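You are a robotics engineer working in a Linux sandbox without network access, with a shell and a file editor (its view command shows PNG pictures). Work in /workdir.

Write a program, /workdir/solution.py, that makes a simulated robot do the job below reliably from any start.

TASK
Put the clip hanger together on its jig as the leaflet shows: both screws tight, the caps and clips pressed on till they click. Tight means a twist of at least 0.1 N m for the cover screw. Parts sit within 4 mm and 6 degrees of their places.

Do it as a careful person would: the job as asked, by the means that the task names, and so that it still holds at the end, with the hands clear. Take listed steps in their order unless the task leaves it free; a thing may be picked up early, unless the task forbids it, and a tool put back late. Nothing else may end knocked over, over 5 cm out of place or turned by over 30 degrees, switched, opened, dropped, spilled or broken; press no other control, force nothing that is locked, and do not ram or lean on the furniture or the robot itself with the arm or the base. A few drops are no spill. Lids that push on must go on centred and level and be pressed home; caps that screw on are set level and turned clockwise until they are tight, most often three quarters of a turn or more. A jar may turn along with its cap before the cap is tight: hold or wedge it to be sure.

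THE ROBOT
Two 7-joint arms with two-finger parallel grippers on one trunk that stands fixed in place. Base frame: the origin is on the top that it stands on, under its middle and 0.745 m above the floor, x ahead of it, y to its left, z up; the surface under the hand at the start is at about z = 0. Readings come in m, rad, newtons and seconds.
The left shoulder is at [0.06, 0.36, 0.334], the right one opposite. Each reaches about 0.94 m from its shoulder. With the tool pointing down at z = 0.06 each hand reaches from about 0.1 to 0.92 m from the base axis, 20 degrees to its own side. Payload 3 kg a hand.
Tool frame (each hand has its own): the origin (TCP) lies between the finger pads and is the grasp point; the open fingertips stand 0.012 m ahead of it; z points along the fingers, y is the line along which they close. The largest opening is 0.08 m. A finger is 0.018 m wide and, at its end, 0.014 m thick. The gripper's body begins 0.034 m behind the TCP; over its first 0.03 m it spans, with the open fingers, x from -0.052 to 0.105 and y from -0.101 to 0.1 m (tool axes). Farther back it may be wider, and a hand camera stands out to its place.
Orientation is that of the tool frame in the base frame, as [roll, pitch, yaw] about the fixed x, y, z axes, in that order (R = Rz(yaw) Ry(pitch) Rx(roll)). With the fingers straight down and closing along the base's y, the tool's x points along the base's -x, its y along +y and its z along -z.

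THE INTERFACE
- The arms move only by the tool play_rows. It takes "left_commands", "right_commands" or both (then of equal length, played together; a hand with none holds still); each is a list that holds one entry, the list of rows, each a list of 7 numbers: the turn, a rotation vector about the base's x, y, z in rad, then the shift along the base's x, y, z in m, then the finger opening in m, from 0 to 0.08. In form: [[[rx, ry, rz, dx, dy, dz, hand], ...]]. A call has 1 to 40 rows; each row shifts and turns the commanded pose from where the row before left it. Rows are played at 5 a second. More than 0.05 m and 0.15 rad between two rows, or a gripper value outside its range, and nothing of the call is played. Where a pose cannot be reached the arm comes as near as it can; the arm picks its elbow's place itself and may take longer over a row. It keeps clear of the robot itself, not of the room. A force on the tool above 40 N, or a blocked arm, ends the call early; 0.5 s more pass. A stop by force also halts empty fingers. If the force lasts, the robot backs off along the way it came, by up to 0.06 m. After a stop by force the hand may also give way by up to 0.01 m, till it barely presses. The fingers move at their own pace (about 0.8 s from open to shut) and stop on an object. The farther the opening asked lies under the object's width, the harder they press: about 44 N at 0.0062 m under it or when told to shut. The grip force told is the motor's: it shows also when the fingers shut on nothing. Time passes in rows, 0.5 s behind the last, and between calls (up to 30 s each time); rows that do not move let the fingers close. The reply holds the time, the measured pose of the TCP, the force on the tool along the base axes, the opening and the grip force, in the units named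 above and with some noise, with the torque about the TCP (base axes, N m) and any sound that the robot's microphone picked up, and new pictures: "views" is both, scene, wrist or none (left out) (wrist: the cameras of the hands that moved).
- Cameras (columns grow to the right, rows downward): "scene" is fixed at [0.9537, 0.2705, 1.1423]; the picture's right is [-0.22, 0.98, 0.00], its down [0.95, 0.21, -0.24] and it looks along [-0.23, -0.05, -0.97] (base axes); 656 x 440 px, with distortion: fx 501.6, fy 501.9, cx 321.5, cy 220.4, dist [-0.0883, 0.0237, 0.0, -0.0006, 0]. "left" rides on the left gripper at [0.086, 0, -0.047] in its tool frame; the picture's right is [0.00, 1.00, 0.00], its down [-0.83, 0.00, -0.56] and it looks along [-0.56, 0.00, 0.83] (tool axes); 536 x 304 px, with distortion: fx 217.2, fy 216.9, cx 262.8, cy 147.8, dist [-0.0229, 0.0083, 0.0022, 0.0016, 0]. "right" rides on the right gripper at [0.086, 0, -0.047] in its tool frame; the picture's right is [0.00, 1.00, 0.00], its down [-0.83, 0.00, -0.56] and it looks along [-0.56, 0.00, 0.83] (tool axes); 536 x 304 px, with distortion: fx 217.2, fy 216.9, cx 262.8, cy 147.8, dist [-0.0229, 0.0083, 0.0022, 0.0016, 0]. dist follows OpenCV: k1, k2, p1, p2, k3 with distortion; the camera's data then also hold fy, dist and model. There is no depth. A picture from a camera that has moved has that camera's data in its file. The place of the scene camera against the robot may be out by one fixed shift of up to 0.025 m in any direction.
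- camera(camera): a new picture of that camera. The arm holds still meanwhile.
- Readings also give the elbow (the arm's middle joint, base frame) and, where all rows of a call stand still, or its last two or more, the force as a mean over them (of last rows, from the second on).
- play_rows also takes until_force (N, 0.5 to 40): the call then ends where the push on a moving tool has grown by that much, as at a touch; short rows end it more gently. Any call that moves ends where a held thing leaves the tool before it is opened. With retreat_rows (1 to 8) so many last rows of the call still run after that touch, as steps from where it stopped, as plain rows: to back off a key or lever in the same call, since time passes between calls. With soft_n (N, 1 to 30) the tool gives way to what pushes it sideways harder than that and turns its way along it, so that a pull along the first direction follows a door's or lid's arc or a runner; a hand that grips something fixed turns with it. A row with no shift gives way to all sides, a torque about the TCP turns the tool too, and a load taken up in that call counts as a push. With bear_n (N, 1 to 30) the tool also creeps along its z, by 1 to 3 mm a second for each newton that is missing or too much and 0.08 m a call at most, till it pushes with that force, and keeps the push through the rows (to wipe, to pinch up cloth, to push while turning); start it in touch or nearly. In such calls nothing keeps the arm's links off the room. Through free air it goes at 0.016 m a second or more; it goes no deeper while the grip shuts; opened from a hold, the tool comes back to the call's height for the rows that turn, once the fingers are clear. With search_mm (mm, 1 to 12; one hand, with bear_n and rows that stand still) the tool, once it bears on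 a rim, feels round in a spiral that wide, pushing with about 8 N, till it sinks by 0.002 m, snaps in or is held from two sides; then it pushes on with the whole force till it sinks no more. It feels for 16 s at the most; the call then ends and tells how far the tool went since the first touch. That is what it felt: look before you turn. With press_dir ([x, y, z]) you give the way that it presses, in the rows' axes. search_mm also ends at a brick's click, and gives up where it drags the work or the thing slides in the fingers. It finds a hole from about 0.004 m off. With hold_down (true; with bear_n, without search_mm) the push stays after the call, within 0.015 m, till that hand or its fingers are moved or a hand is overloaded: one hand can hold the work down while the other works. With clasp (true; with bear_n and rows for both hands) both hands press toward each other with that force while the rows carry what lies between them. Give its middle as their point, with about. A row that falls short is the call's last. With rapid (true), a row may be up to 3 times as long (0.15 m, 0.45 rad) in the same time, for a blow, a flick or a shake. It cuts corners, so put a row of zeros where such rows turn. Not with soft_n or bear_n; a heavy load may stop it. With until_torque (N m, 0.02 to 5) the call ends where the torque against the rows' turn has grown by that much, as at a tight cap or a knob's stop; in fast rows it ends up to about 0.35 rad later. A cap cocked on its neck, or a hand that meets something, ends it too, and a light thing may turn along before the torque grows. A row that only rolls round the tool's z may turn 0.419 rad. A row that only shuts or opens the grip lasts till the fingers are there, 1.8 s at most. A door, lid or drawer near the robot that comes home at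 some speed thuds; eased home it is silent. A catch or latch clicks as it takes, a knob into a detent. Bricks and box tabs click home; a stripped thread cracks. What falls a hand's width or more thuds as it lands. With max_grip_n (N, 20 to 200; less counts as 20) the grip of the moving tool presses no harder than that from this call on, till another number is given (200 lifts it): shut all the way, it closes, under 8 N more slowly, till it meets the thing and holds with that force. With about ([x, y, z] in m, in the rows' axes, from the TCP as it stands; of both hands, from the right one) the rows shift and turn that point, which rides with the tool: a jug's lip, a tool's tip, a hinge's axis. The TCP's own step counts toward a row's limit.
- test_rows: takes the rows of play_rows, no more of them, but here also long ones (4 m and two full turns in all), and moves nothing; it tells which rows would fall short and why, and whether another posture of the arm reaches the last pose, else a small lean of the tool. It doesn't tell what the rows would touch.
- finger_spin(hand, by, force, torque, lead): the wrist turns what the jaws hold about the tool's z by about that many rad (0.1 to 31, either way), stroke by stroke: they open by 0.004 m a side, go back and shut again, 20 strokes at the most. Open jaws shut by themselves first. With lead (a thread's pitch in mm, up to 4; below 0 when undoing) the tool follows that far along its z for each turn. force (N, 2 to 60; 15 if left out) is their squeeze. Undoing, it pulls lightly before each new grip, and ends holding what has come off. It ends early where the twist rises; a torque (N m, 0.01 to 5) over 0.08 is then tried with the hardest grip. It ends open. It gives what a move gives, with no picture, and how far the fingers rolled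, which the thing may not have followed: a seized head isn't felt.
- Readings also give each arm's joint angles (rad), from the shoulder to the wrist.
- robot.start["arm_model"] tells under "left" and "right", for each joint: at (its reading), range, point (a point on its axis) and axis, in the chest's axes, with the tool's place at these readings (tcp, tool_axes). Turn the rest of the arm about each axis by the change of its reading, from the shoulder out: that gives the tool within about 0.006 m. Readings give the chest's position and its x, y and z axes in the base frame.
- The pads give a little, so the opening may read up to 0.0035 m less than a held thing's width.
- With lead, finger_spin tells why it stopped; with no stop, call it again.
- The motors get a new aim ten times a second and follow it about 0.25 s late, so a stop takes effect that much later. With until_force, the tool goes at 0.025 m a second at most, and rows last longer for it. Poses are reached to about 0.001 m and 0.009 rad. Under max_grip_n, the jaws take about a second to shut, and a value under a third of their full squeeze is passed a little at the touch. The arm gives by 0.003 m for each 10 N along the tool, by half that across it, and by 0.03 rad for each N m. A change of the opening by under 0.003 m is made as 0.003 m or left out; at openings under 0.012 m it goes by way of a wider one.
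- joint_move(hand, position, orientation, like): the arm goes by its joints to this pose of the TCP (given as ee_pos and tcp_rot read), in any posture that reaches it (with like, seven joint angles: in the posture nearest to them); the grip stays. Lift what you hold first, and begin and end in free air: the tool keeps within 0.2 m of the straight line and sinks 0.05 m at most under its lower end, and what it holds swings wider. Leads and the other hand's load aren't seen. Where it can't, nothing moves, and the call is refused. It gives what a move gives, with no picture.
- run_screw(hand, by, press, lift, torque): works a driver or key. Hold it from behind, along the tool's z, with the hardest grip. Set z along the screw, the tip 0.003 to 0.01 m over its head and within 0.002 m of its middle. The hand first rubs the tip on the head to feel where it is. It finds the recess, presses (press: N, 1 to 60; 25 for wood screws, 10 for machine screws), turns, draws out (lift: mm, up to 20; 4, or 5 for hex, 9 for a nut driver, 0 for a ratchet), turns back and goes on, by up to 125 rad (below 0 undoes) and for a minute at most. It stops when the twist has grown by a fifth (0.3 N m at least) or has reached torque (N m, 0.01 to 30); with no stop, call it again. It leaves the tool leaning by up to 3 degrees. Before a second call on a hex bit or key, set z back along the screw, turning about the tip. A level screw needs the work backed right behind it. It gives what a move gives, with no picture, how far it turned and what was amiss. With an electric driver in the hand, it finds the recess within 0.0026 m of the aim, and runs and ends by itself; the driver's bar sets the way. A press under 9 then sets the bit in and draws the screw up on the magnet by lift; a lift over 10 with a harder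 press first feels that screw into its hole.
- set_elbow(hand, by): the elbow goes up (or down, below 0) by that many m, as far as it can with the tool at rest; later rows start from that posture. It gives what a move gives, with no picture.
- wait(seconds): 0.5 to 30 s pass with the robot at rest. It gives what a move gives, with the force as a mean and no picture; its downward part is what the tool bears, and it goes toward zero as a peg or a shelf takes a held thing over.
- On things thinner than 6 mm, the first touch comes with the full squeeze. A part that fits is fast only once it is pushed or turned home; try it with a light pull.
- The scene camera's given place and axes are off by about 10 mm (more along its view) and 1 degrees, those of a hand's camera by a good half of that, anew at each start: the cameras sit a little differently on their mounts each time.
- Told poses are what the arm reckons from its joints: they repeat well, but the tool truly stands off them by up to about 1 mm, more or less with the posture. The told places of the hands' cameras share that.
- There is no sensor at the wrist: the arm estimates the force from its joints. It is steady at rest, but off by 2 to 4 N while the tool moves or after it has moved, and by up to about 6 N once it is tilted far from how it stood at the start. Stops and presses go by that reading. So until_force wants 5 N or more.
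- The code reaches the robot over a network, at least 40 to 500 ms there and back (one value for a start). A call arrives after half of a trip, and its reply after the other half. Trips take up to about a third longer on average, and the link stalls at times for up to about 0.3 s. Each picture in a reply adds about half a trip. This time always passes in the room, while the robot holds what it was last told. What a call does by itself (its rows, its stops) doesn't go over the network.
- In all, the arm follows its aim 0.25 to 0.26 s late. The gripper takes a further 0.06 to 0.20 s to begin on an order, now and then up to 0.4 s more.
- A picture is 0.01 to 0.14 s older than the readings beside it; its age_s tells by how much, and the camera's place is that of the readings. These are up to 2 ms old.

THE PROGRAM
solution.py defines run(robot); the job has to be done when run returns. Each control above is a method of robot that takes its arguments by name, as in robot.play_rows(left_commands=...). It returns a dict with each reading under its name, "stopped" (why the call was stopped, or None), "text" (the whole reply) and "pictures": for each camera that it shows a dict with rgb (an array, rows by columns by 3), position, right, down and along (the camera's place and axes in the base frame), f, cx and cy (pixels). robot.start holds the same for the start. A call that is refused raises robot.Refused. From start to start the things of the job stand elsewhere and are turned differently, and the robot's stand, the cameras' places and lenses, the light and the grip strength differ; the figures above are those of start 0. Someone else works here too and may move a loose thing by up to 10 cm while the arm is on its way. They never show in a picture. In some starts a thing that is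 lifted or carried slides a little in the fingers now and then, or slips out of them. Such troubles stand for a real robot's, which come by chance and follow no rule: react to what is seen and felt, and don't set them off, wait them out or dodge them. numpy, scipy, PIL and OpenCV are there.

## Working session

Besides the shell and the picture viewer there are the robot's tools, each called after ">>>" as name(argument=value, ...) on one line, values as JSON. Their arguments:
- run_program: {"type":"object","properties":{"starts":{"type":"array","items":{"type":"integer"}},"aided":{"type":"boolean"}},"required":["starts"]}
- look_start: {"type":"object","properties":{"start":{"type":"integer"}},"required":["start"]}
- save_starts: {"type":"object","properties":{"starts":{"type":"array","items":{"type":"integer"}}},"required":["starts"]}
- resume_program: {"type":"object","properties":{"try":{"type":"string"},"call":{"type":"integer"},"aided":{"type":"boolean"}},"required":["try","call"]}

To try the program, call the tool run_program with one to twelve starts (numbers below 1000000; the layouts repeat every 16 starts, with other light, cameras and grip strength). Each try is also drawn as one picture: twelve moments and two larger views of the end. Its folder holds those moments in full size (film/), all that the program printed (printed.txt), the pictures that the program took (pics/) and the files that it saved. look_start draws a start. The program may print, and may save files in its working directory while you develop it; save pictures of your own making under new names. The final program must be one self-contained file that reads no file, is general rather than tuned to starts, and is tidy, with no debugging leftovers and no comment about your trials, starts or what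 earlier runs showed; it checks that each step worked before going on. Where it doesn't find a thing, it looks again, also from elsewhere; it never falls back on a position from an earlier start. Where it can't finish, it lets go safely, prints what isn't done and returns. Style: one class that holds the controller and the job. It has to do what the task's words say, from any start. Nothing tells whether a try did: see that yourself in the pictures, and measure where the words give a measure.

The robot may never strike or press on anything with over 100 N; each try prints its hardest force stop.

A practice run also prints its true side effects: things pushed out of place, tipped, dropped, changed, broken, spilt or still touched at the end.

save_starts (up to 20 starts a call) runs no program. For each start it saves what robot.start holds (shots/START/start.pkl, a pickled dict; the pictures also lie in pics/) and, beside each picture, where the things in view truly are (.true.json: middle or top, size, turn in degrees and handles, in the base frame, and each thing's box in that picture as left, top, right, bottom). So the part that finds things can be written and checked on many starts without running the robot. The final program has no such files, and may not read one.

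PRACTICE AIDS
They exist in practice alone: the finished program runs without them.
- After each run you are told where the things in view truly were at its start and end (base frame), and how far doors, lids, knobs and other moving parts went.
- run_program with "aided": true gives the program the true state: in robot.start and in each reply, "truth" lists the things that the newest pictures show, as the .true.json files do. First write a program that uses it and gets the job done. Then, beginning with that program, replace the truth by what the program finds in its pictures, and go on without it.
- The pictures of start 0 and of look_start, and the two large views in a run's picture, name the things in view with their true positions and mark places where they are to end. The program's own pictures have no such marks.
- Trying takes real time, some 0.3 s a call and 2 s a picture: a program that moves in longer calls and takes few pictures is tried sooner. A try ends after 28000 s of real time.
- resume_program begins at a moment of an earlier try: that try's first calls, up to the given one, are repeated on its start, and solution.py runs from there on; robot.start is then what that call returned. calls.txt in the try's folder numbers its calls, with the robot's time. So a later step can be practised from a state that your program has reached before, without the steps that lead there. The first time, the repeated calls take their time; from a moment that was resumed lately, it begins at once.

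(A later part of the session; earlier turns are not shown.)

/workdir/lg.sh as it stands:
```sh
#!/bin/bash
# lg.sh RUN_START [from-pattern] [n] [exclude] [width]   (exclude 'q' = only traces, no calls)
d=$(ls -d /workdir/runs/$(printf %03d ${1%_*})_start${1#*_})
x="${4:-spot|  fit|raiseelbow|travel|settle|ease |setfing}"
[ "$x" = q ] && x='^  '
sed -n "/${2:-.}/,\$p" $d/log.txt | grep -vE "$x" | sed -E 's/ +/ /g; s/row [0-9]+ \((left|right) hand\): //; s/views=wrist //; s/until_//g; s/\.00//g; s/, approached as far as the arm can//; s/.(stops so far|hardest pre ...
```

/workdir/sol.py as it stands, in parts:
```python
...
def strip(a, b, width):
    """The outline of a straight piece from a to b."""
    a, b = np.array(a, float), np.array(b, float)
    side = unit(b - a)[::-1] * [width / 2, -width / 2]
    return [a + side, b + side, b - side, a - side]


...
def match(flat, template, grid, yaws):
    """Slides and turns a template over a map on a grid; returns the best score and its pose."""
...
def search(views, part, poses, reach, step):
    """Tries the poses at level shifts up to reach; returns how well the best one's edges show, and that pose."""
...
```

>>> run_program(starts=[216,217,218,219,220,221,222,223,224,225], aided=true)

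```text
start 216: the program ran to its end; ended at 1674 s after 566 calls; force stops 0; side effects: none; picture: runs/034_start216/film.png
truly, at the start (base frame, m): pinned yoke middle [0.797, -0.156, 0.02], turned -101.0 degrees; brass hook middle [0.482, -0.006, 0.005], turned -177.0 degrees; left hanger arm middle [0.802, 0.04, 0.017], turned 62.0 degrees; right hanger arm middle [0.701, 0.416, 0.017], turned 27.0 degrees; yoke cover middle [0.585, -0.165, 0.021], turned 180.0 degrees; cranked trouser bar middle [0.65, 0.519, 0.008], turned 180.0 degrees; cover screw middle [0.734, -0.303, 0.004], turned 90.0 degrees; cover screw middle [0.555, -0.077, 0.004], turned 15.0 degrees; domed cap middle [0.627, -0.328, 0.008], turned 13.0 degrees; trouser clip middle [0.683, 0.6, 0.007], turned 132.0 degrees; domed cap middle [0.437, 0.387, 0.008], turned -28.0 degrees; trouser clip middle [0.559, 0.69, 0.007], turned 47.0 degrees; stubby screwdriver middle [0.479, 0.603, 0.052], turned -91.0 degrees; leaflet middle [0.298, 0.218, 0.133], turned 87.0 degrees; fittings board middle [0.667, -0.205, 0.009], turned 90.0 degrees; screwdriver stand middle [0.479, 0.605, 0.019], turned 92.0 degrees
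truly, at the end (base frame, m): pinned yoke middle [0.665, 0.17, 0.024], turned -90.0 degrees; brass hook middle [0.621, 0.171, 0.023], turned 90.0 degrees; left hanger arm middle [0.693, 0.074, 0.033], turned 90.0 degrees; right hanger arm middle [0.694, 0.267, 0.033], turned 90.0 degrees; yoke cover middle [0.665, 0.17, 0.032], turned 90.0 degrees; cranked trouser bar middle [0.65, 0.519, 0.008], turned 180.0 degrees; cover screw middle [0.665, 0.146, 0.031], turned 71.0 degrees; cover screw middle [0.665, 0.194, 0.032], turned 63.0 degrees; domed cap middle [0.627, -0.328, 0.008], turned 13.0 degrees; trouser clip middle [0.683, 0.6, 0.007], turned 132.0 degrees; domed cap middle [0.437, 0.387, 0.008], turned -28.0 degrees; trouser clip middle [0.559, 0.69, 0.007], turned 47.0 degrees; stubby screwdriver middle [0.479, 0.603, 0.052], turned -91.0 degrees; screwdriver stand middle [0.479, 0.605, 0.019], turned 92.0 degrees
Stopped: a screw did not get tight. Not done: tightening of the screws, bar, right cap, left cap, right clip, left clip.
['screw2 542/1622'] 566 calls 1747s real

start 217: the program ran to its end; ended at 401 s after 171 calls; force stops 0; side effects: none; picture: runs/034_start217/film.png
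truly, at the start (base frame, m): pinned yoke middle [0.461, -0.384, 0.02], turned 164.0 degrees; brass hook middle [0.294, -0.452, 0.01], turned -35.0 degrees; left hanger arm middle [0.437, -0.232, 0.017], turned 153.0 degrees; right hanger arm middle [0.475, 0.269, 0.017], turned 11.0 degrees; yoke cover middle [0.312, -0.34, 0.021], turned 164.0 degrees; cranked trouser bar middle [0.413, 0.386, 0.008], turned 179.0 degrees; cover screw middle [0.567, -0.337, 0.004], turned -158.0 degrees; domed cap middle [0.54, 0.103, 0.008], turned 58.0 degrees; trouser clip middle [0.47, 0.557, 0.007], turned 165.0 degrees; domed cap middle [0.279, 0.542, 0.008], turned 73.0 degrees; trouser clip middle [0.167, 0.211, 0.007], turned -133.0 degrees; fittings board middle [0.38, -0.401, 0.009], turned 74.0 degrees
truly, at the end (base frame, m): pinned yoke middle [0.415, 0.02, 0.024], turned 90.0 degrees; brass hook middle [0.294, -0.452, 0.01], turned -35.0 degrees; left hanger arm middle [0.437, -0.232, 0.017], turned 153.0 degrees; right hanger arm middle [0.475, 0.269, 0.017], turned 11.0 degrees; yoke cover middle [0.312, -0.34, 0.021], turned 163.0 degrees; cranked trouser bar middle [0.413, 0.386, 0.008], turned 179.0 degrees; cover screw middle [0.374, -0.428, 0.012], turned 42.0 degrees; cover screw middle [0.567, -0.337, 0.004], turned -158.0 degrees; domed cap middle [0.54, 0.103, 0.008], turned 58.0 degrees; trouser clip middle [0.47, 0.557, 0.007], turned 165.0 degrees; domed cap middle [0.279, 0.542, 0.008], turned 73.0 degrees; trouser clip middle [0.167, 0.211, 0.007], turned -133.0 degrees; fittings board middle [0.38, -0.402, 0.009], turned 73.0 degrees; stubby screwdriver middle [0.209, 0.469, 0.052], turned -61.0 degrees; screwdriver stand middle [0.208,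 0.471, 0.019], turned 123.0 degrees
Stopped: the hook could not be taken. Not done: hook, right arm, left arm, cover, right screw, left screw, tightening of the screws, bar, right cap, left cap, right clip, left clip.
['yoke 121/304'] 171 calls 568s real

start 218: the program ran to its end; ended at 1808 s after 699 calls; force stops 0; side effects: none; picture: runs/034_start218/film.png
truly, at the start (base frame, m): pinned yoke middle [0.658, -0.16, 0.02], turned 176.0 degrees; brass hook middle [0.524, -0.316, 0.005], turned 103.0 degrees; left hanger arm middle [0.808, 0.026, 0.017], turned 69.0 degrees; right hanger arm middle [0.683, 0.427, 0.017], turned 178.0 degrees; yoke cover middle [0.503, -0.149, 0.021], turned 176.0 degrees; cranked trouser bar middle [0.645, 0.518, 0.008], turned -179.0 degrees; cover screw middle [0.797, -0.215, 0.004], turned 6.0 degrees; domed cap middle [0.496, 0.202, 0.008], turned 111.0 degrees; trouser clip middle [0.777, 0.592, 0.007], turned -82.0 degrees; domed cap middle [0.562, 0.415, 0.008], turned 52.0 degrees; trouser clip middle [0.495, 0.299, 0.007], turned -174.0 degrees; fittings board middle [0.583, -0.194, 0.009], turned 86.0 degrees; stubby screwdriver middle [0.524, 0.632, 0.052], turned -62.0 degrees; leaflet middle [0.304, 0.168, 0.133], turned 90.0 degrees; screwdriver stand middle [0.524, 0.634, 0.019], turned 121.0 degrees
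truly, at the end (base frame, m): pinned yoke middle [0.665, 0.169, 0.024], turned -90.0 degrees; brass hook middle [0.62, 0.169, 0.023], turned 90.0 degrees; left hanger arm middle [0.693, 0.073, 0.033], turned 90.0 degrees; right hanger arm middle [0.694, 0.266, 0.033], turned 90.0 degrees; yoke cover middle [0.665, 0.169, 0.032], turned -90.0 degrees; cranked trouser bar middle [0.738, 0.168, 0.038], turned 90.0 degrees; cover screw middle [0.665, 0.145, 0.031], turned 44.0 degrees; cover screw middle [0.665, 0.193, 0.031], turned 44.0 degrees; domed cap middle [0.726, 0.335, 0.05], turned 154.0 degrees; trouser clip middle [0.763, 0.083, 0.039], turned 90.0 degrees; domed cap middle [0.724, 0.003, 0.05], turned -4.0 degrees; trouser clip middle [0.764, 0.253, 0.039], turned 89.0 degrees; stubby screwdriver middle [0.524, 0.632, 0.052], turned -63.0 degrees; screwdriver stand middle [0.524, 0.634, 0.019], turned 121.0 degrees
The clip hanger is put together.
['clip2 697/1799'] 699 calls 2081s real

start 219: the program ran to its end; ended at 2046 s after 853 calls; force stops 1, the hardest at 40 N; side effects: none; picture: runs/034_start219/film.png
truly, at the start (base frame, m): pinned yoke middle [0.76, -0.114, 0.019], turned 10.0 degrees; brass hook middle [0.734, -0.346, 0.005], turned 129.0 degrees; left hanger arm middle [0.848, 0.026, 0.017], turned -117.0 degrees; right hanger arm middle [0.745, 0.401, 0.017], turned 15.0 degrees; yoke cover middle [0.612, -0.15, 0.021], turned -179.0 degrees; cranked trouser bar middle [0.65, 0.544, 0.008], turned 179.0 degrees; domed cap middle [0.465, -0.046, 0.008], turned 2.0 degrees; trouser clip middle [0.816, 0.269, 0.007], turned 14.0 degrees; domed cap middle [0.468, 0.265, 0.008], turned -175.0 degrees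; trouser clip middle [0.794, 0.6, 0.007], turned 83.0 degrees; leaflet middle [0.302, 0.179, 0.133], turned 95.0 degrees; fittings board middle [0.695, -0.189, 0.009], turned 91.0 degrees; stubby screwdriver middle [0.64, 0.639, 0.052], turned -97.0 degrees; screwdriver stand middle [0.64, 0.641, 0.019], turned 87.0 degrees
truly, at the end (base frame, m): pinned yoke middle [0.665, 0.17, 0.024], turned -90.0 degrees; brass hook middle [0.62, 0.17, 0.023], turned 90.0 degrees; left hanger arm middle [0.693, 0.074, 0.033], turned 90.0 degrees; right hanger arm middle [0.694, 0.267, 0.033], turned 90.0 degrees; yoke cover middle [0.665, 0.17, 0.032], turned 90.0 degrees; cranked trouser bar middle [0.736, 0.17, 0.038], turned 90.0 degrees; cover screw middle [0.665, 0.146, 0.031], turned 97.0 degrees; cover screw middle [0.665, 0.194, 0.031], turned 81.0 degrees; domed cap middle [0.724, 0.004, 0.05], turned -124.0 degrees; trouser clip middle [0.763, 0.254, 0.039], turned 89.0 degrees; domed cap middle [0.726, 0.336, 0.05], turned 132.0 degrees; trouser clip middle [0.761, 0.085, 0.039], turned 91.0 degrees; stubby screwdriver middle [0.64, 0.639, 0.052], turned -97.0 degrees; screwdriver stand middle [0.64, 0.641, 0.019], turned 87.0 degrees
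The clip hanger is put together.
['clip2 852/2039'] 853 calls 2262s real

start 220: the program ran to its end; ended at 1844 s after 730 calls; force stops 0; side effects: none; picture: runs/034_start220/film.png
truly, at the start (base frame, m): pinned yoke middle [0.74, -0.165, 0.02], turned 180.0 degrees; brass hook middle [0.603, -0.331, 0.005], turned -121.0 degrees; left hanger arm middle [0.682, -0.075, 0.017], turned 161.0 degrees; right hanger arm middle [0.618, 0.432, 0.017], turned 179.0 degrees; yoke cover middle [0.585, -0.165, 0.021], turned -180.0 degrees; cranked trouser bar middle [0.635, 0.535, 0.008], turned 179.0 degrees; cover screw middle [0.817, -0.092, 0.004], turned 2.0 degrees; cover screw middle [0.641, -0.203, 0.012], turned -4.0 degrees; domed cap middle [0.471, 0.225, 0.008], turned -8.0 degrees; trouser clip middle [0.807, 0.67, 0.007], turned 56.0 degrees; domed cap middle [0.489, 0.367, 0.008], turned -178.0 degrees; trouser clip middle [0.82, 0.304, 0.007], turned 126.0 degrees; fittings board middle [0.667, -0.205, 0.009], turned 90.0 degrees; stubby screwdriver middle [0.627, 0.619, 0.052], turned -116.0 degrees; screwdriver stand middle [0.629, 0.621, 0.019], turned 68.0 degrees; leaflet middle [0.319, 0.205, 0.133], turned 87.0 degrees
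truly, at the end (base frame, m): pinned yoke middle [0.665, 0.17, 0.024], turned 90.0 degrees; brass hook middle [0.621, 0.17, 0.023], turned 91.0 degrees; left hanger arm middle [0.693, 0.073, 0.033], turned 90.0 degrees; right hanger arm middle [0.694, 0.266, 0.033], turned 90.0 degrees; yoke cover middle [0.665, 0.17, 0.033], turned 90.0 degrees; cranked trouser bar middle [0.737, 0.169, 0.038], turned 90.0 degrees; cover screw middle [0.665, 0.146, 0.032], turned 69.0 degrees; cover screw middle [0.665, 0.194, 0.031], turned 109.0 degrees; domed cap middle [0.724, 0.003, 0.05], turned -129.0 degrees; trouser clip middle [0.762, 0.084, 0.039], turned 90.0 degrees; domed cap middle [0.726, 0.335, 0.05], turned 129.0 degrees; trouser clip middle [0.763, 0.254, 0.039], turned 90.0 degrees; stubby screwdriver middle [0.627, 0.619, 0.052], turned -116.0 degrees; screwdriver stand middle [0.629, 0.621, 0.019], turned 68.0 degrees
The clip hanger is put together.
['clip2 729/1837'] 730 calls 2097s real

start 221: the program ran to its end; ended at 1612 s after 699 calls; force stops 0; side effects: none; picture: runs/034_start221/film.png
truly, at the start (base frame, m): pinned yoke middle [0.834, -0.1, 0.012], turned -81.0 degrees; brass hook middle [0.679, -0.353, 0.005], turned 138.0 degrees; left hanger arm middle [0.628, -0.083, 0.017], turned 139.0 degrees; right hanger arm middle [0.818, 0.314, 0.017], turned 92.0 degrees; yoke cover middle [0.585, -0.165, 0.021], turned -180.0 degrees; cranked trouser bar middle [0.531, 0.521, 0.008], turned 176.0 degrees; cover screw middle [0.858, -0.227, 0.004], turned 48.0 degrees; cover screw middle [0.823, 0.146, 0.004], turned 113.0 degrees; domed cap middle [0.467, 0.07, 0.008], turned -127.0 degrees; trouser clip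 middle [0.763, 0.575, 0.007], turned 49.0 degrees; domed cap middle [0.45, 0.162, 0.008], turned -21.0 degrees; trouser clip middle [0.672, 0.672, 0.007], turned 24.0 degrees; fittings board middle [0.667, -0.205, 0.009], turned 90.0 degrees; leaflet middle [0.305, 0.227, 0.133], turned 93.0 degrees; stubby screwdriver middle [0.566, 0.637, 0.052], turned -89.0 degrees; screwdriver stand middle [0.566, 0.64, 0.019], turned 95.0 degrees
truly, at the end (base frame, m): pinned yoke middle [0.665, 0.17, 0.024], turned 89.0 degrees; brass hook middle [0.62, 0.17, 0.023], turned 89.0 degrees; left hanger arm middle [0.693, 0.073, 0.033], turned 90.0 degrees; right hanger arm middle [0.694, 0.266, 0.033], turned 90.0 degrees; yoke cover middle [0.665, 0.17, 0.032], turned 90.0 degrees; cranked trouser bar middle [0.737, 0.169, 0.038], turned 90.0 degrees; cover screw middle [0.665, 0.146, 0.031], turned 31.0 degrees; cover screw middle [0.665, 0.194, 0.031], turned 120.0 degrees; domed cap middle [0.726, 0.335, 0.05], turned 28.0 degrees; trouser clip middle [0.762, 0.084, 0.039], turned 90.0 degrees; domed cap middle [0.724, 0.004, 0.05], turned -136.0 degrees; trouser clip middle [0.763, 0.254, 0.039], turned 90.0 degrees; stubby screwdriver middle [0.566, 0.637, 0.052], turned -89.0 degrees; screwdriver stand middle [0.566, 0.64, 0.019], turned 95.0 degrees
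The clip hanger is put together.
['clip2 698/1606'] 699 calls 1870s real

start 222: the program ran to its end; ended at 2610 s after 1047 calls; force stops 0; side effects: none; picture: runs/034_start222/film.png
truly, at the start (base frame, m): pinned yoke middle [0.488, -0.074, 0.012], turned -53.0 degrees; brass hook middle [0.543, -0.318, 0.011], turned 77.0 degrees; left hanger arm middle [0.681, -0.075, 0.017], turned 158.0 degrees; right hanger arm middle [0.749, 0.389, 0.017], turned 7.0 degrees; yoke cover middle [0.517, -0.21, 0.021], turned -174.0 degrees; cranked trouser bar middle [0.623, 0.517, 0.008], turned 178.0 degrees; cover screw middle [0.843, -0.164, 0.004], turned -53.0 degrees; cover screw middle [0.803, 0.089, 0.004], turned -24.0 degrees; domed cap middle [0.485, 0.134, 0.008], turned -78.0 degrees; trouser clip middle [0.508, 0.407, 0.007], turned -151.0 degrees; domed cap middle [0.746, 0.576, 0.008], turned -50.0 degrees; trouser clip middle [0.625, 0.649, 0.007], turned 55.0 degrees; leaflet middle [0.311, 0.253, 0.133], turned 84.0 degrees; fittings board middle [0.604, -0.24, 0.009], turned 96.0 degrees; stubby screwdriver middle [0.435, 0.601, 0.052], turned -104.0 degrees; screwdriver stand middle [0.436, 0.603, 0.019], turned 80.0 degrees
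truly, at the end (base frame, m): pinned yoke middle [0.665, 0.17, 0.024], turned 90.0 degrees; brass hook middle [0.621, 0.171, 0.023], turned 90.0 degrees; left hanger arm middle [0.693, 0.073, 0.033], turned 90.0 degrees; right hanger arm middle [0.694, 0.266, 0.033], turned 90.0 degrees; yoke cover middle [0.666, 0.17, 0.033], turned 90.0 degrees; cranked trouser bar middle [0.737, 0.169, 0.038], turned 90.0 degrees; domed cap middle [0.726, 0.336, 0.05], turned -166.0 degrees; trouser clip middle [0.763, 0.254, 0.039], turned 89.0 degrees; domed cap middle [0.724, 0.004, 0.05], turned -54.0 degrees; trouser clip middle [0.613, 0.317, 0.019], turned 89.0 degrees; stubby screwdriver middle [0.435, 0.601, 0.052], turned -104.0 degrees; screwdriver stand middle [0.436, 0.603, 0.019], turned 80.0 degrees; fittings board middle [0.604, -0.24, 0.009], turned 96.0 degrees
Stopped: the clip could not be fitted. Not done: right clip, left clip.
['cap2 660/1561'] 1047 calls 3347s real

start 223: the program ran to its end; ended at 1084 s after 464 calls; force stops 1, the hardest at 40 N; side effects: none; picture: runs/034_start223/film.png
truly, at the start (base frame, m): pinned yoke middle [0.532, -0.346, 0.012], turned 161.0 degrees; brass hook middle [0.775, -0.348, 0.005], turned -114.0 degrees; left hanger arm middle [0.809, -0.021, 0.017], turned 53.0 degrees; right hanger arm middle [0.804, 0.324, 0.017], turned -41.0 degrees; yoke cover middle [0.585, -0.165, 0.021], turned -180.0 degrees; cranked trouser bar middle [0.65, 0.52, 0.008], turned 180.0 degrees; cover screw middle [0.522, -0.089, 0.004], turned -59.0 degrees; cover screw middle [0.535, -0.05, 0.004], turned 121.0 degrees; domed cap middle [0.495, -0.017, 0.008], turned -160.0 degrees; trouser clip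 middle [0.764, 0.623, 0.007], turned 45.0 degrees; domed cap middle [0.831, 0.444, 0.008], turned -32.0 degrees; trouser clip middle [0.511, 0.335, 0.007], turned -178.0 degrees; fittings board middle [0.667, -0.205, 0.009], turned 90.0 degrees; stubby screwdriver middle [0.581, 0.66, 0.052], turned -122.0 degrees; leaflet middle [0.313, 0.072, 0.133], turned 87.0 degrees; screwdriver stand middle [0.583, 0.662, 0.019], turned 62.0 degrees
truly, at the end (base frame, m): pinned yoke middle [0.665, 0.17, 0.024], turned 90.0 degrees; brass hook middle [0.62, 0.17, 0.023], turned 90.0 degrees; left hanger arm middle [0.694, 0.073, 0.033], turned 90.0 degrees; right hanger arm middle [0.694, 0.266, 0.033], turned 89.0 degrees; yoke cover middle [0.664, 0.17, 0.033], turned 90.0 degrees; cranked trouser bar middle [0.65, 0.52, 0.008], turned 180.0 degrees; cover screw middle [0.514, -0.071, 0.004], turned -81.0 degrees; cover screw middle [0.664, 0.194, 0.032], turned 123.0 degrees; domed cap middle [0.495, -0.017, 0.008], turned -160.0 degrees; trouser clip middle [0.764, 0.623, 0.007], turned 45.0 degrees; domed cap middle [0.831, 0.444, 0.008], turned -32.0 degrees; trouser clip middle [0.511, 0.335, 0.007], turned -178.0 degrees; stubby screwdriver middle [0.581, 0.66, 0.052], turned -122.0 degrees; screwdriver stand middle [0.583, 0.662, 0.019], turned 62.0 degrees
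Stopped: the screw could not be taken. Not done: left screw, tightening of the screws, bar, right cap, left cap, right clip, left clip.
['screw1 390/933'] 464 calls 1230s real

start 224: the program ran to its end; ended at 1656 s after 694 calls; force stops 0; side effects: none; picture: runs/034_start224/film.png
truly, at the start (base frame, m): pinned yoke middle [0.85, -0.16, 0.012], turned 89.0 degrees; brass hook middle [0.473, -0.292, 0.005], turned 87.0 degrees; left hanger arm middle [0.822, 0.209, 0.017], turned 59.0 degrees; right hanger arm middle [0.734, 0.422, 0.017], turned 21.0 degrees; yoke cover middle [0.585, -0.165, 0.021], turned 180.0 degrees; cranked trouser bar middle [0.671, 0.536, 0.008], turned 180.0 degrees; cover screw middle [0.725, -0.074, 0.004], turned -48.0 degrees; cover screw middle [0.707, -0.266, 0.012], turned 18.0 degrees; domed cap middle [0.462, -0.112, 0.008], turned -164.0 degrees; trouser clip middle [0.631, 0.637, 0.007], turned 163.0 degrees; domed cap middle [0.505, 0.187, 0.008], turned -133.0 degrees; trouser clip middle [0.475, 0.336, 0.007], turned -39.0 degrees; fittings board middle [0.667, -0.205, 0.009], turned 90.0 degrees; stubby screwdriver middle [0.501, 0.636, 0.052], turned -77.0 degrees; screwdriver stand middle [0.5, 0.638, 0.019], turned 106.0 degrees; leaflet middle [0.307, 0.21, 0.133], turned 95.0 degrees
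truly, at the end (base frame, m): pinned yoke middle [0.665, 0.17, 0.024], turned -90.0 degrees; brass hook middle [0.62, 0.171, 0.023], turned 90.0 degrees; left hanger arm middle [0.693, 0.074, 0.033], turned 90.0 degrees; right hanger arm middle [0.693, 0.267, 0.033], turned 90.0 degrees; yoke cover middle [0.664, 0.171, 0.033], turned 90.0 degrees; cranked trouser bar middle [0.737, 0.171, 0.038], turned 90.0 degrees; cover screw middle [0.665, 0.194, 0.032], turned 166.0 degrees; cover screw middle [0.665, 0.146, 0.031], turned 41.0 degrees; domed cap middle [0.725, 0.005, 0.05], turned -43.0 degrees; trouser clip middle [0.762, 0.086, 0.039], turned 90.0 degrees; domed cap middle [0.724, 0.336, 0.05], turned 30.0 degrees; trouser clip middle [0.762, 0.256, 0.039], turned 90.0 degrees; stubby screwdriver middle [0.501, 0.636, 0.052], turned -78.0 degrees; screwdriver stand middle [0.5, 0.638, 0.019], turned 106.0 degrees
The clip hanger is put together.
['clip2 692/1649'] 694 calls 1968s real

start 225: the program ran to its end; ended at 902 s after 370 calls; force stops 0; side effects: none; picture: runs/034_start225/film.png
truly, at the start (base frame, m): pinned yoke middle [0.848, -0.22, 0.012], turned 90.0 degrees; brass hook middle [0.602, -0.273, 0.011], turned -152.0 degrees; left hanger arm middle [0.672, -0.077, 0.017], turned 157.0 degrees; right hanger arm middle [0.71, 0.419, 0.017], turned 24.0 degrees; yoke cover middle [0.576, -0.158, 0.021], turned -177.0 degrees; cranked trouser bar middle [0.655, 0.533, 0.008], turned 179.0 degrees; cover screw middle [0.803, -0.189, 0.012], turned -21.0 degrees; cover screw middle [0.774, -0.292, 0.004], turned -16.0 degrees; domed cap middle [0.493, 0.114, 0.008], turned -21.0 degrees; trouser clip middle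 [0.783, 0.666, 0.007], turned -168.0 degrees; domed cap middle [0.707, 0.608, 0.008], turned -143.0 degrees; trouser clip middle [0.484, 0.391, 0.007], turned -167.0 degrees; fittings board middle [0.661, -0.194, 0.009], turned 93.0 degrees; stubby screwdriver middle [0.548, 0.625, 0.052], turned -105.0 degrees; screwdriver stand middle [0.549, 0.628, 0.019], turned 78.0 degrees; leaflet middle [0.291, 0.108, 0.133], turned 89.0 degrees
truly, at the end (base frame, m): pinned yoke middle [0.665, 0.17, 0.024], turned -90.0 degrees; brass hook middle [0.62, 0.17, 0.023], turned 90.0 degrees; left hanger arm middle [0.694, 0.074, 0.033], turned 90.0 degrees; right hanger arm middle [0.693, 0.266, 0.033], turned 90.0 degrees; yoke cover middle [0.664, 0.17, 0.033], turned 90.0 degrees; cranked trouser bar middle [0.655, 0.533, 0.008], turned 179.0 degrees; cover screw middle [0.665, 0.194, 0.032], turned 101.0 degrees; domed cap middle [0.493, 0.114, 0.008], turned -21.0 degrees; trouser clip middle [0.783, 0.666, 0.007], turned -168.0 degrees; domed cap middle [0.707, 0.608, 0.008], turned -143.0 degrees; trouser clip middle [0.484, 0.391, 0.007], turned -167.0 degrees; stubby screwdriver middle [0.548, 0.625, 0.052], turned -105.0 degrees; screwdriver stand middle [0.549, 0.628, 0.019], turned 78.0 degrees
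Stopped: the screw could not be taken. Not done: left screw, tightening of the screws, bar, right cap, left cap, right clip, left clip.
['screw1 343/847'] 370 calls 1091s real
```

```bash
cd /workdir && cat > an.py <<'EOF'
import sys,re,glob
for d in sorted(glob.glob('/workdir/runs/%03d_*'%int(sys.argv[1]))):
    if len(sys.argv)>2 and d.split('start')[1] not in sys.argv[2:]: continue
    o=[]; n=0; low=999
    for l in open(d+'/log.txt'):
        m=re.match(r'\s+#(\d+) \d+s (\w+)',l)
        if m:
            n=int(m[1]); w=m[2]
            for p,t in(('left the tool','SLIP'),('leant','LEANT'),('blocked','BLOCKED'),('force on the tool (was|rose|exceeded|went)|over 40|above 40','FORCE'),('stretched','STRETCH'),('joint . at its end','JOINT'),('meet the','MEET'),('thud','THUD'),('crack','CRACK')):
                if re.search(p,l) and w!='raiseelbow': o.append('%s@%d'%(t,n))
            if 'snap' in l and 'heard' in l: o.append('snap%s'%re.search(r'F \[.*?(\S+)\]',l)[1])
            continue
        if l.startswith('STEP'): o.append('|'+l.split()[1][:5].replace('screw','s')+l.strip()[-1]*l.strip()[-1].isdigit()+'@%d'%n)
        elif l.startswith('inspect') and '-> []' in l: o.append('unseen@%d'%n)
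        elif re.match('(pick|insert|check|run_down|snap_on) ',l) and '-> False' in l: o.append('no%s@%d'%(l.split()[0],n))
        elif l.startswith('find_again'): o.append('again')
        elif l.startswith('survey') and o: o.append('survey')
        elif l.startswith('ferry'): o.append('f')
        elif l.startswith('feel'): o.append('~%.0f'%float(l.split('-> ')[1].split()[0]))
        elif l.startswith('lower') and l.split(' -> ')[0].split()[-1]=='4': 
            h=float(l.split('-> ')[1].split()[0]); o.append('v%.0f'%h) if abs(h)>1.5 else 0
    s=' '.join(o)
    print(d.split('start')[1],n,s[:int(__import__('os').environ.get('W',520))])
EOF
python3 an.py 34
```

```text
216 566 |yoke@97 f |hook@133 f |right@181 |lefta@203 f |cover@242 SLIP@252 noinsert@254 f |s1@292 unseen@296 again f unseen@322 again f unseen@350 again f unseen@378 again f |s2@464 f |tight@542 SLIP@554 SLIP@559
217 171 |yoke@97 |hook@121
218 699 |yoke@99 f |hook@145 f |right@180 f |lefta@214 f |cover@254 |s1@280 nopick@287 f |s2@364 f |tight@437 |bar@490 v8 ~-1 |cap11@524 snap22. |cap22@556 snap18. |clip11@586 v-4 snap20. |clip22@660 snap18.
219 853 |yoke@97 f |hook@133 SLIP@143 f f |right@177 v12 ~0 |lefta@203 f SLIP@231 noinsert@233 f |cover@273 v2 |s1@295 f f v4 ~0 |s2@391 f f nopick@442 unseen@450 again f unseen@469 again f LEANT@496 BLOCKED@496 LEANT@497 |tight@547 SLIP@567 |bar@599 nopick@609 f SLIP@638 noinsert@640 SLIP@655 v6 ~2 ~2 noinsert@662 v-2 |cap11@684 v4 snap2. ~-2 |cap22@709 v5 ~-1 snap20. |clip11@749 snap15. |clip22@785 unseen@788 again f v2 snap23.
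220 730 |yoke@98 f |hook@136 f |right@186 v13 ~0 |lefta@210 v15 ~1 |cover@243 |s1@266 f |s2@352 f nopick@381 f |tight@455 |bar@507 f |cap11@561 snap24. |cap22@597 v6 snap2. ~-1 |clip11@628 f snap16. |clip22@676 f v2 snap24.
221 699 |yoke@99 f |hook@137 f |right@172 f |lefta@207 |cover@238 |s1@263 f f |s2@346 f |tight@416 |bar@469 SLIP@479 noinsert@481 SLIP@491 noinsert@493 |cap11@525 snap15. |cap22@563 nopick@578 LEANT@586 v5 ~-1 snap24. |clip11@620 v10 ~2 snap22. |clip22@666 snap20.
222 1047 |yoke@103 |hook@133 f |right@169 |lefta@195 |cover@227 |s1@249 f nopick@270 f f f f f |s2@390 f f unseen@425 again f |tight@507 |bar@558 |cap11@591 snap25. |cap22@631 snap24. |clip11@660 v-4 nocheck@712 nosnap_on@712 v8 snap2. ~6 ~5 v5 ~5 ~5 v5 ~5 ~5 noinsert@752 f v7 ~7 ~7 v7 ~6 ~7 v6 ~6 ~6 noinsert@807 f unseen@816 survey again v7 ~6 ~6 v7 ~7 ~7 v6 ~6 ~5 noinsert@986 f v7 ~7 ~6 v6 ~6 ~6 v7 ~6 ~7 noinsert@1037 f
223 464 |yoke@98 f |hook@139 f |right@188 f SLIP@213 noinsert@215 f v13 ~0 |lefta@255 f |cover@293 |s1@317 f v4 ~-1 |s2@390 unseen@392 again unseen@396 again unseen@400 again unseen@404 again unseen@408 again unseen@412 again unseen@416 again unseen@420 again f f unseen@456 again unseen@460 again
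224 694 |yoke@102 f v3 ~0 |hook@140 f |right@174 |lefta@198 |cover@220 |s1@245 unseen@249 again unseen@253 again unseen@257 again unseen@261 again unseen@265 again nopick@271 unseen@273 again unseen@277 again f f v-2 |s2@364 f |tight@436 |bar@489 |cap11@521 v5 ~-1 snap21. |cap22@559 v3 ~-0 snap14. |clip11@593 f snap10. |clip22@641 f snap21.
225 370 |yoke@94 f |hook@132 f |right@182 |lefta@207 |cover@238 |s1@260 f v-2 |s2@343
```

```bash
cd /workdir && X='#|  fit|STATE'; ./lg.sh 34_216 'STEP screw1' 22 "$X" 150;  echo; ./lg.sh 34_224 'STEP screw1' 12 "$X" 150; echo; ./lg.sh 34_223 'STEP screw2' 10 "$X" 150; echo;  ./lg.sh 34_225 'STEP screw2' 10 "$X" 150
```

```text
STEP screw1
 spot screw 1.13 (544.3 -77.7 4.5 y0.0 t74.0)
 spot screw 1.14 (545.3 -77.7 2.2 y0.0 t74.0)
seek [v70] screw [555.5 -76.7 4.3] 60 screw(548.3 -76.7 2.2 y0.0 t74.0) -> (545.3 -77.7 2.2 y0.0 t74.0) 
measure screw(548.3 -76.7 2.2 y0.0 t74.0) (545.3 -77.7 2.2 y0.0 t74.0) [v70] -> [0.54 (546.0 -69.4 2.2 y-45.6 t74.0)] err [-4. 2.5 0.3] yaw 0.4 tilt 7
measure screw(548.3 -76.7 2.2 y0.0 t74.0) (548.3 -76.7 2.2 y0.0 t74.0) [v70] -> [0.53 (563.9 -76.4 2.2 y-175.5 t74.0)] err [ 1.7 -0. 0.3] yaw -0.5 til
inspect right screw(548.3 -76.7 2.2 y0.0 t74.0) -> [] 
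 spot screw 1.11 (543.3 -78.7 4.5 y0.0 t74.0)
 spot screw 1.13 (543.3 -78.7 2.2 y0.0 t74.0)
seek [v71] screw [555.5 -76.7 4.3] 200 screw(548.3 -76.7 2.2 y0.0 t74.0) -> (543.3 -78.7 2.2 y0.0 t74.0) 
find_again right screw(543.3 -78.7 2.2 y0.0 t74.0) -> None 
 spot screw 1.30 (545.3 -77.7 4.5 y0.0 t74.0)
 spot screw 1.31 (546.3 -77.7 2.2 y0.0 t74.0)
seek [v72] screw [550.5 -78.7 4.3] 60 screw(543.3 -78.7 2.2 y0.0 t74.0) -> (546.3 -77.7 2.2 y0.0 t74.0) 
measure screw(543.3 -78.7 2.2 y0.0 t74.0) (546.3 -77.7 2.2 y0.0 t74.0) [v72] -> [0.60 (563.5 -75.7 2.2 y-163.6 t74.0)] err [ 1.6 -0.8 0.3] yaw 0.4 til
measure screw(543.3 -78.7 2.2 y0.0 t74.0) (543.3 -78.7 2.2 y0.0 t74.0) [v72] -> [0.58 (563.0 -74.1 2.2 y-164.5 t74.0)] err [1.1 1. 0.3] yaw 0.5 tilt 7
inspect right screw(563.5 -75.7 2.2 y-163.6 t74.0) -> [v72] 
measure screw(563.5 -75.7 2.2 y-163.6 t74.0) (563.5 -75.7 2.2 y-163.6 t74.0) [v73] -> [0.40 (561.7 -73.2 2.2 y-147.8 t74.0)] err [ 0.6 -0. 0.3] yaw 0.
measure screw(563.5 -75.7 2.2 y-163.6 t74.0) (561.7 -73.2 2.2 y-147.8 t74.0) [v72 v73] -> [0.37 (563.0 -76.2 2.2 y-165.8 t74.0)] err [ 1. -0.9 0.3] ya
pick right screw(563.0 -76.2 2.2 y-165.8 t74.0) {pose=(-7.1 0.0 12.6 y0.0 t74.0) opening=25 cost=1.57} [v72] -> True 
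put_down right (541.3 -86.9 2.2 y-150.0 t74.0) -> None 
ferry right [(664.9 194.3 31.2 y90.0 t0.0) (664.9 194.3 31.2 y120.0 t0.0) (664.9 194.3 31.2 y150.0 t0.0) (664.9 194.3 31.2 y180.0 t0.0) (664.9 194.3 3

STEP screw1
 spot screw 1.40 (716.2 -71.8 4.5 y0.0 t74.0)
 spot screw 1.41 (716.2 -72.8 2.2 y0.0 t74.0)
seek [v64] screw [723.4 -71.8 4.3] 60 screw(716.2 -71.8 2.2 y0.0 t74.0) -> (716.2 -72.8 2.2 y0.0 t74.0) 
measure screw(716.2 -71.8 2.2 y0.0 t74.0) (716.2 -72.8 2.2 y0.0 t74.0) [v64] -> [0.51 (723.9 -82.4 2.2 y85.3 t74.0)] err [-0.5 -1.2 0.3] yaw 0.3 tilt 
measure screw(716.2 -71.8 2.2 y0.0 t74.0) (716.2 -71.8 2.2 y0.0 t74.0) [v64] -> [0.52 (726.1 -84.7 2.2 y86.4 t74.0)] err [ 1.5 -3.5 0.3] yaw 0.4 tilt 
inspect right screw(716.2 -71.8 2.2 y0.0 t74.0) -> [] 
 spot screw 1.15 (715.2 -70.8 4.5 y0.0 t74.0)
 spot screw 1.16 (716.2 -70.8 2.2 y0.0 t74.0)
seek [v65] screw [723.4 -71.8 4.3] 200 screw(716.2 -71.8 2.2 y0.0 t74.0) -> (716.2 -70.8 2.2 y0.0 t74.0) 
find_again right screw(716.2 -70.8 2.2 y0.0 t74.0) -> None 
 spot screw 1.53 (716.2 -72.8 4.5 y0.0 t74.0)

STEP screw2
 spot screw 1.04 (513.3 -86.9 4.5 y0.0 t74.0)
 spot screw 1.05 (513.3 -86.9 2.2 y0.0 t74.0)
seek [v78] screw [520.5 -87.9 4.3] 60 screw(513.3 -87.9 2.2 y0.0 t74.0) -> (513.3 -86.9 2.2 y0.0 t74.0) 
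measure screw(513.3 -87.9 2.2 y0.0 t74.0) (513.3 -86.9 2.2 y0.0 t74.0) [v78] -> [0.53 (520.9 -97.6 2.2 y77.0 t74.0)] err [ 0.5 -1.6 0.3] yaw 0.0 tilt 
measure screw(513.3 -87.9 2.2 y0.0 t74.0) (513.3 -87.9 2.2 y0.0 t74.0) [v78] -> [0.51 (520.8 -97.6 2.2 y76.9 t74.0)] err [ 0.5 -1.6 0.3] yaw -0.1 tilt
inspect left screw(513.3 -87.9 2.2 y0.0 t74.0) -> [] 
 spot screw 0.84 (512.3 -85.9 4.5 y0.0 t74.0)
 spot screw 0.84 (513.3 -86.9 2.2 y0.0 t74.0)
seek [v79] screw [520.5 -87.9 4.3] 200 screw(513.3 -87.9 2.2 y0.0 t74.0) -> (513.3 -86.9 2.2 y0.0 t74.0) 

STEP screw2
 spot screw 1.91 (797.0 -184.1 4.5 y0.0 t74.0)
 spot screw 1.91 (799.0 -184.1 2.2 y0.0 t74.0)
 spot screw 1.88 (794.0 -185.1 10.2 y0.0 t74.0)
seek [v70] screw [ 803.3 -183.1 4.3] 60 screw(796.0 -183.1 2.2 y0.0 t74.0) -> (799.0 -184.1 2.2 y0.0 t74.0) 
measure screw(796.0 -183.1 2.2 y0.0 t74.0) (799.0 -184.1 2.2 y0.0 t74.0) [v70] -> [0.65 (813.1 -194.8 2.2 y108.5 t74.0)] err [ 7.8 1. -7.7] yaw -0.5 t
measure screw(796.0 -183.1 2.2 y0.0 t74.0) (796.0 -183.1 2.2 y0.0 t74.0) [v70] -> [0.59 (806.9 -194.9 10.2 y115.0 t74.0)] err [0.8 0.6 0.3] yaw 0.0 ti
inspect right screw(813.1 -194.8 2.2 y108.5 t74.0) -> [v70] 
 spot screw 1.92 (797.6 -185.0 4.5 y0.0 t74.0)
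 spot screw 1.92 (798.6 -184.0 2.2 y0.0 t74.0)
```

```bash
cd /workdir && wc -l src/* && ls
```

```text
  131 src/a_geometry.py
  165 src/b_models.py
   45 src/c_camera.py
  375 src/d_vision.py
  166 src/e_robot.py
  112 src/f_plan.py
  146 src/g_survey.py
  200 src/h_pick.py
  207 src/i_fit.py
   74 src/j_job.py
 1621 total
an.py
ba.py
build.py
dev.py
dv.py
ed.py
harness.py
kin.py
lg.sh
lib0.py
ls.sh
lst.py
meas.py
mont.py
pics
runs
shots
sol.py
solution.py
src
start0
t1.py
t10.py
t11.py
t12.py
t13.py
t14.py
t15.py
t2.py
t3.py
t4.py
t5.py
t6.py
t7.py
t8.py
t9.py
v
x_cap.py
x_dev.py
x_fix.py
x_job.py
x_prep.py
x_screw.py
x_spin.py
x_survey.py
x_tol.py
```

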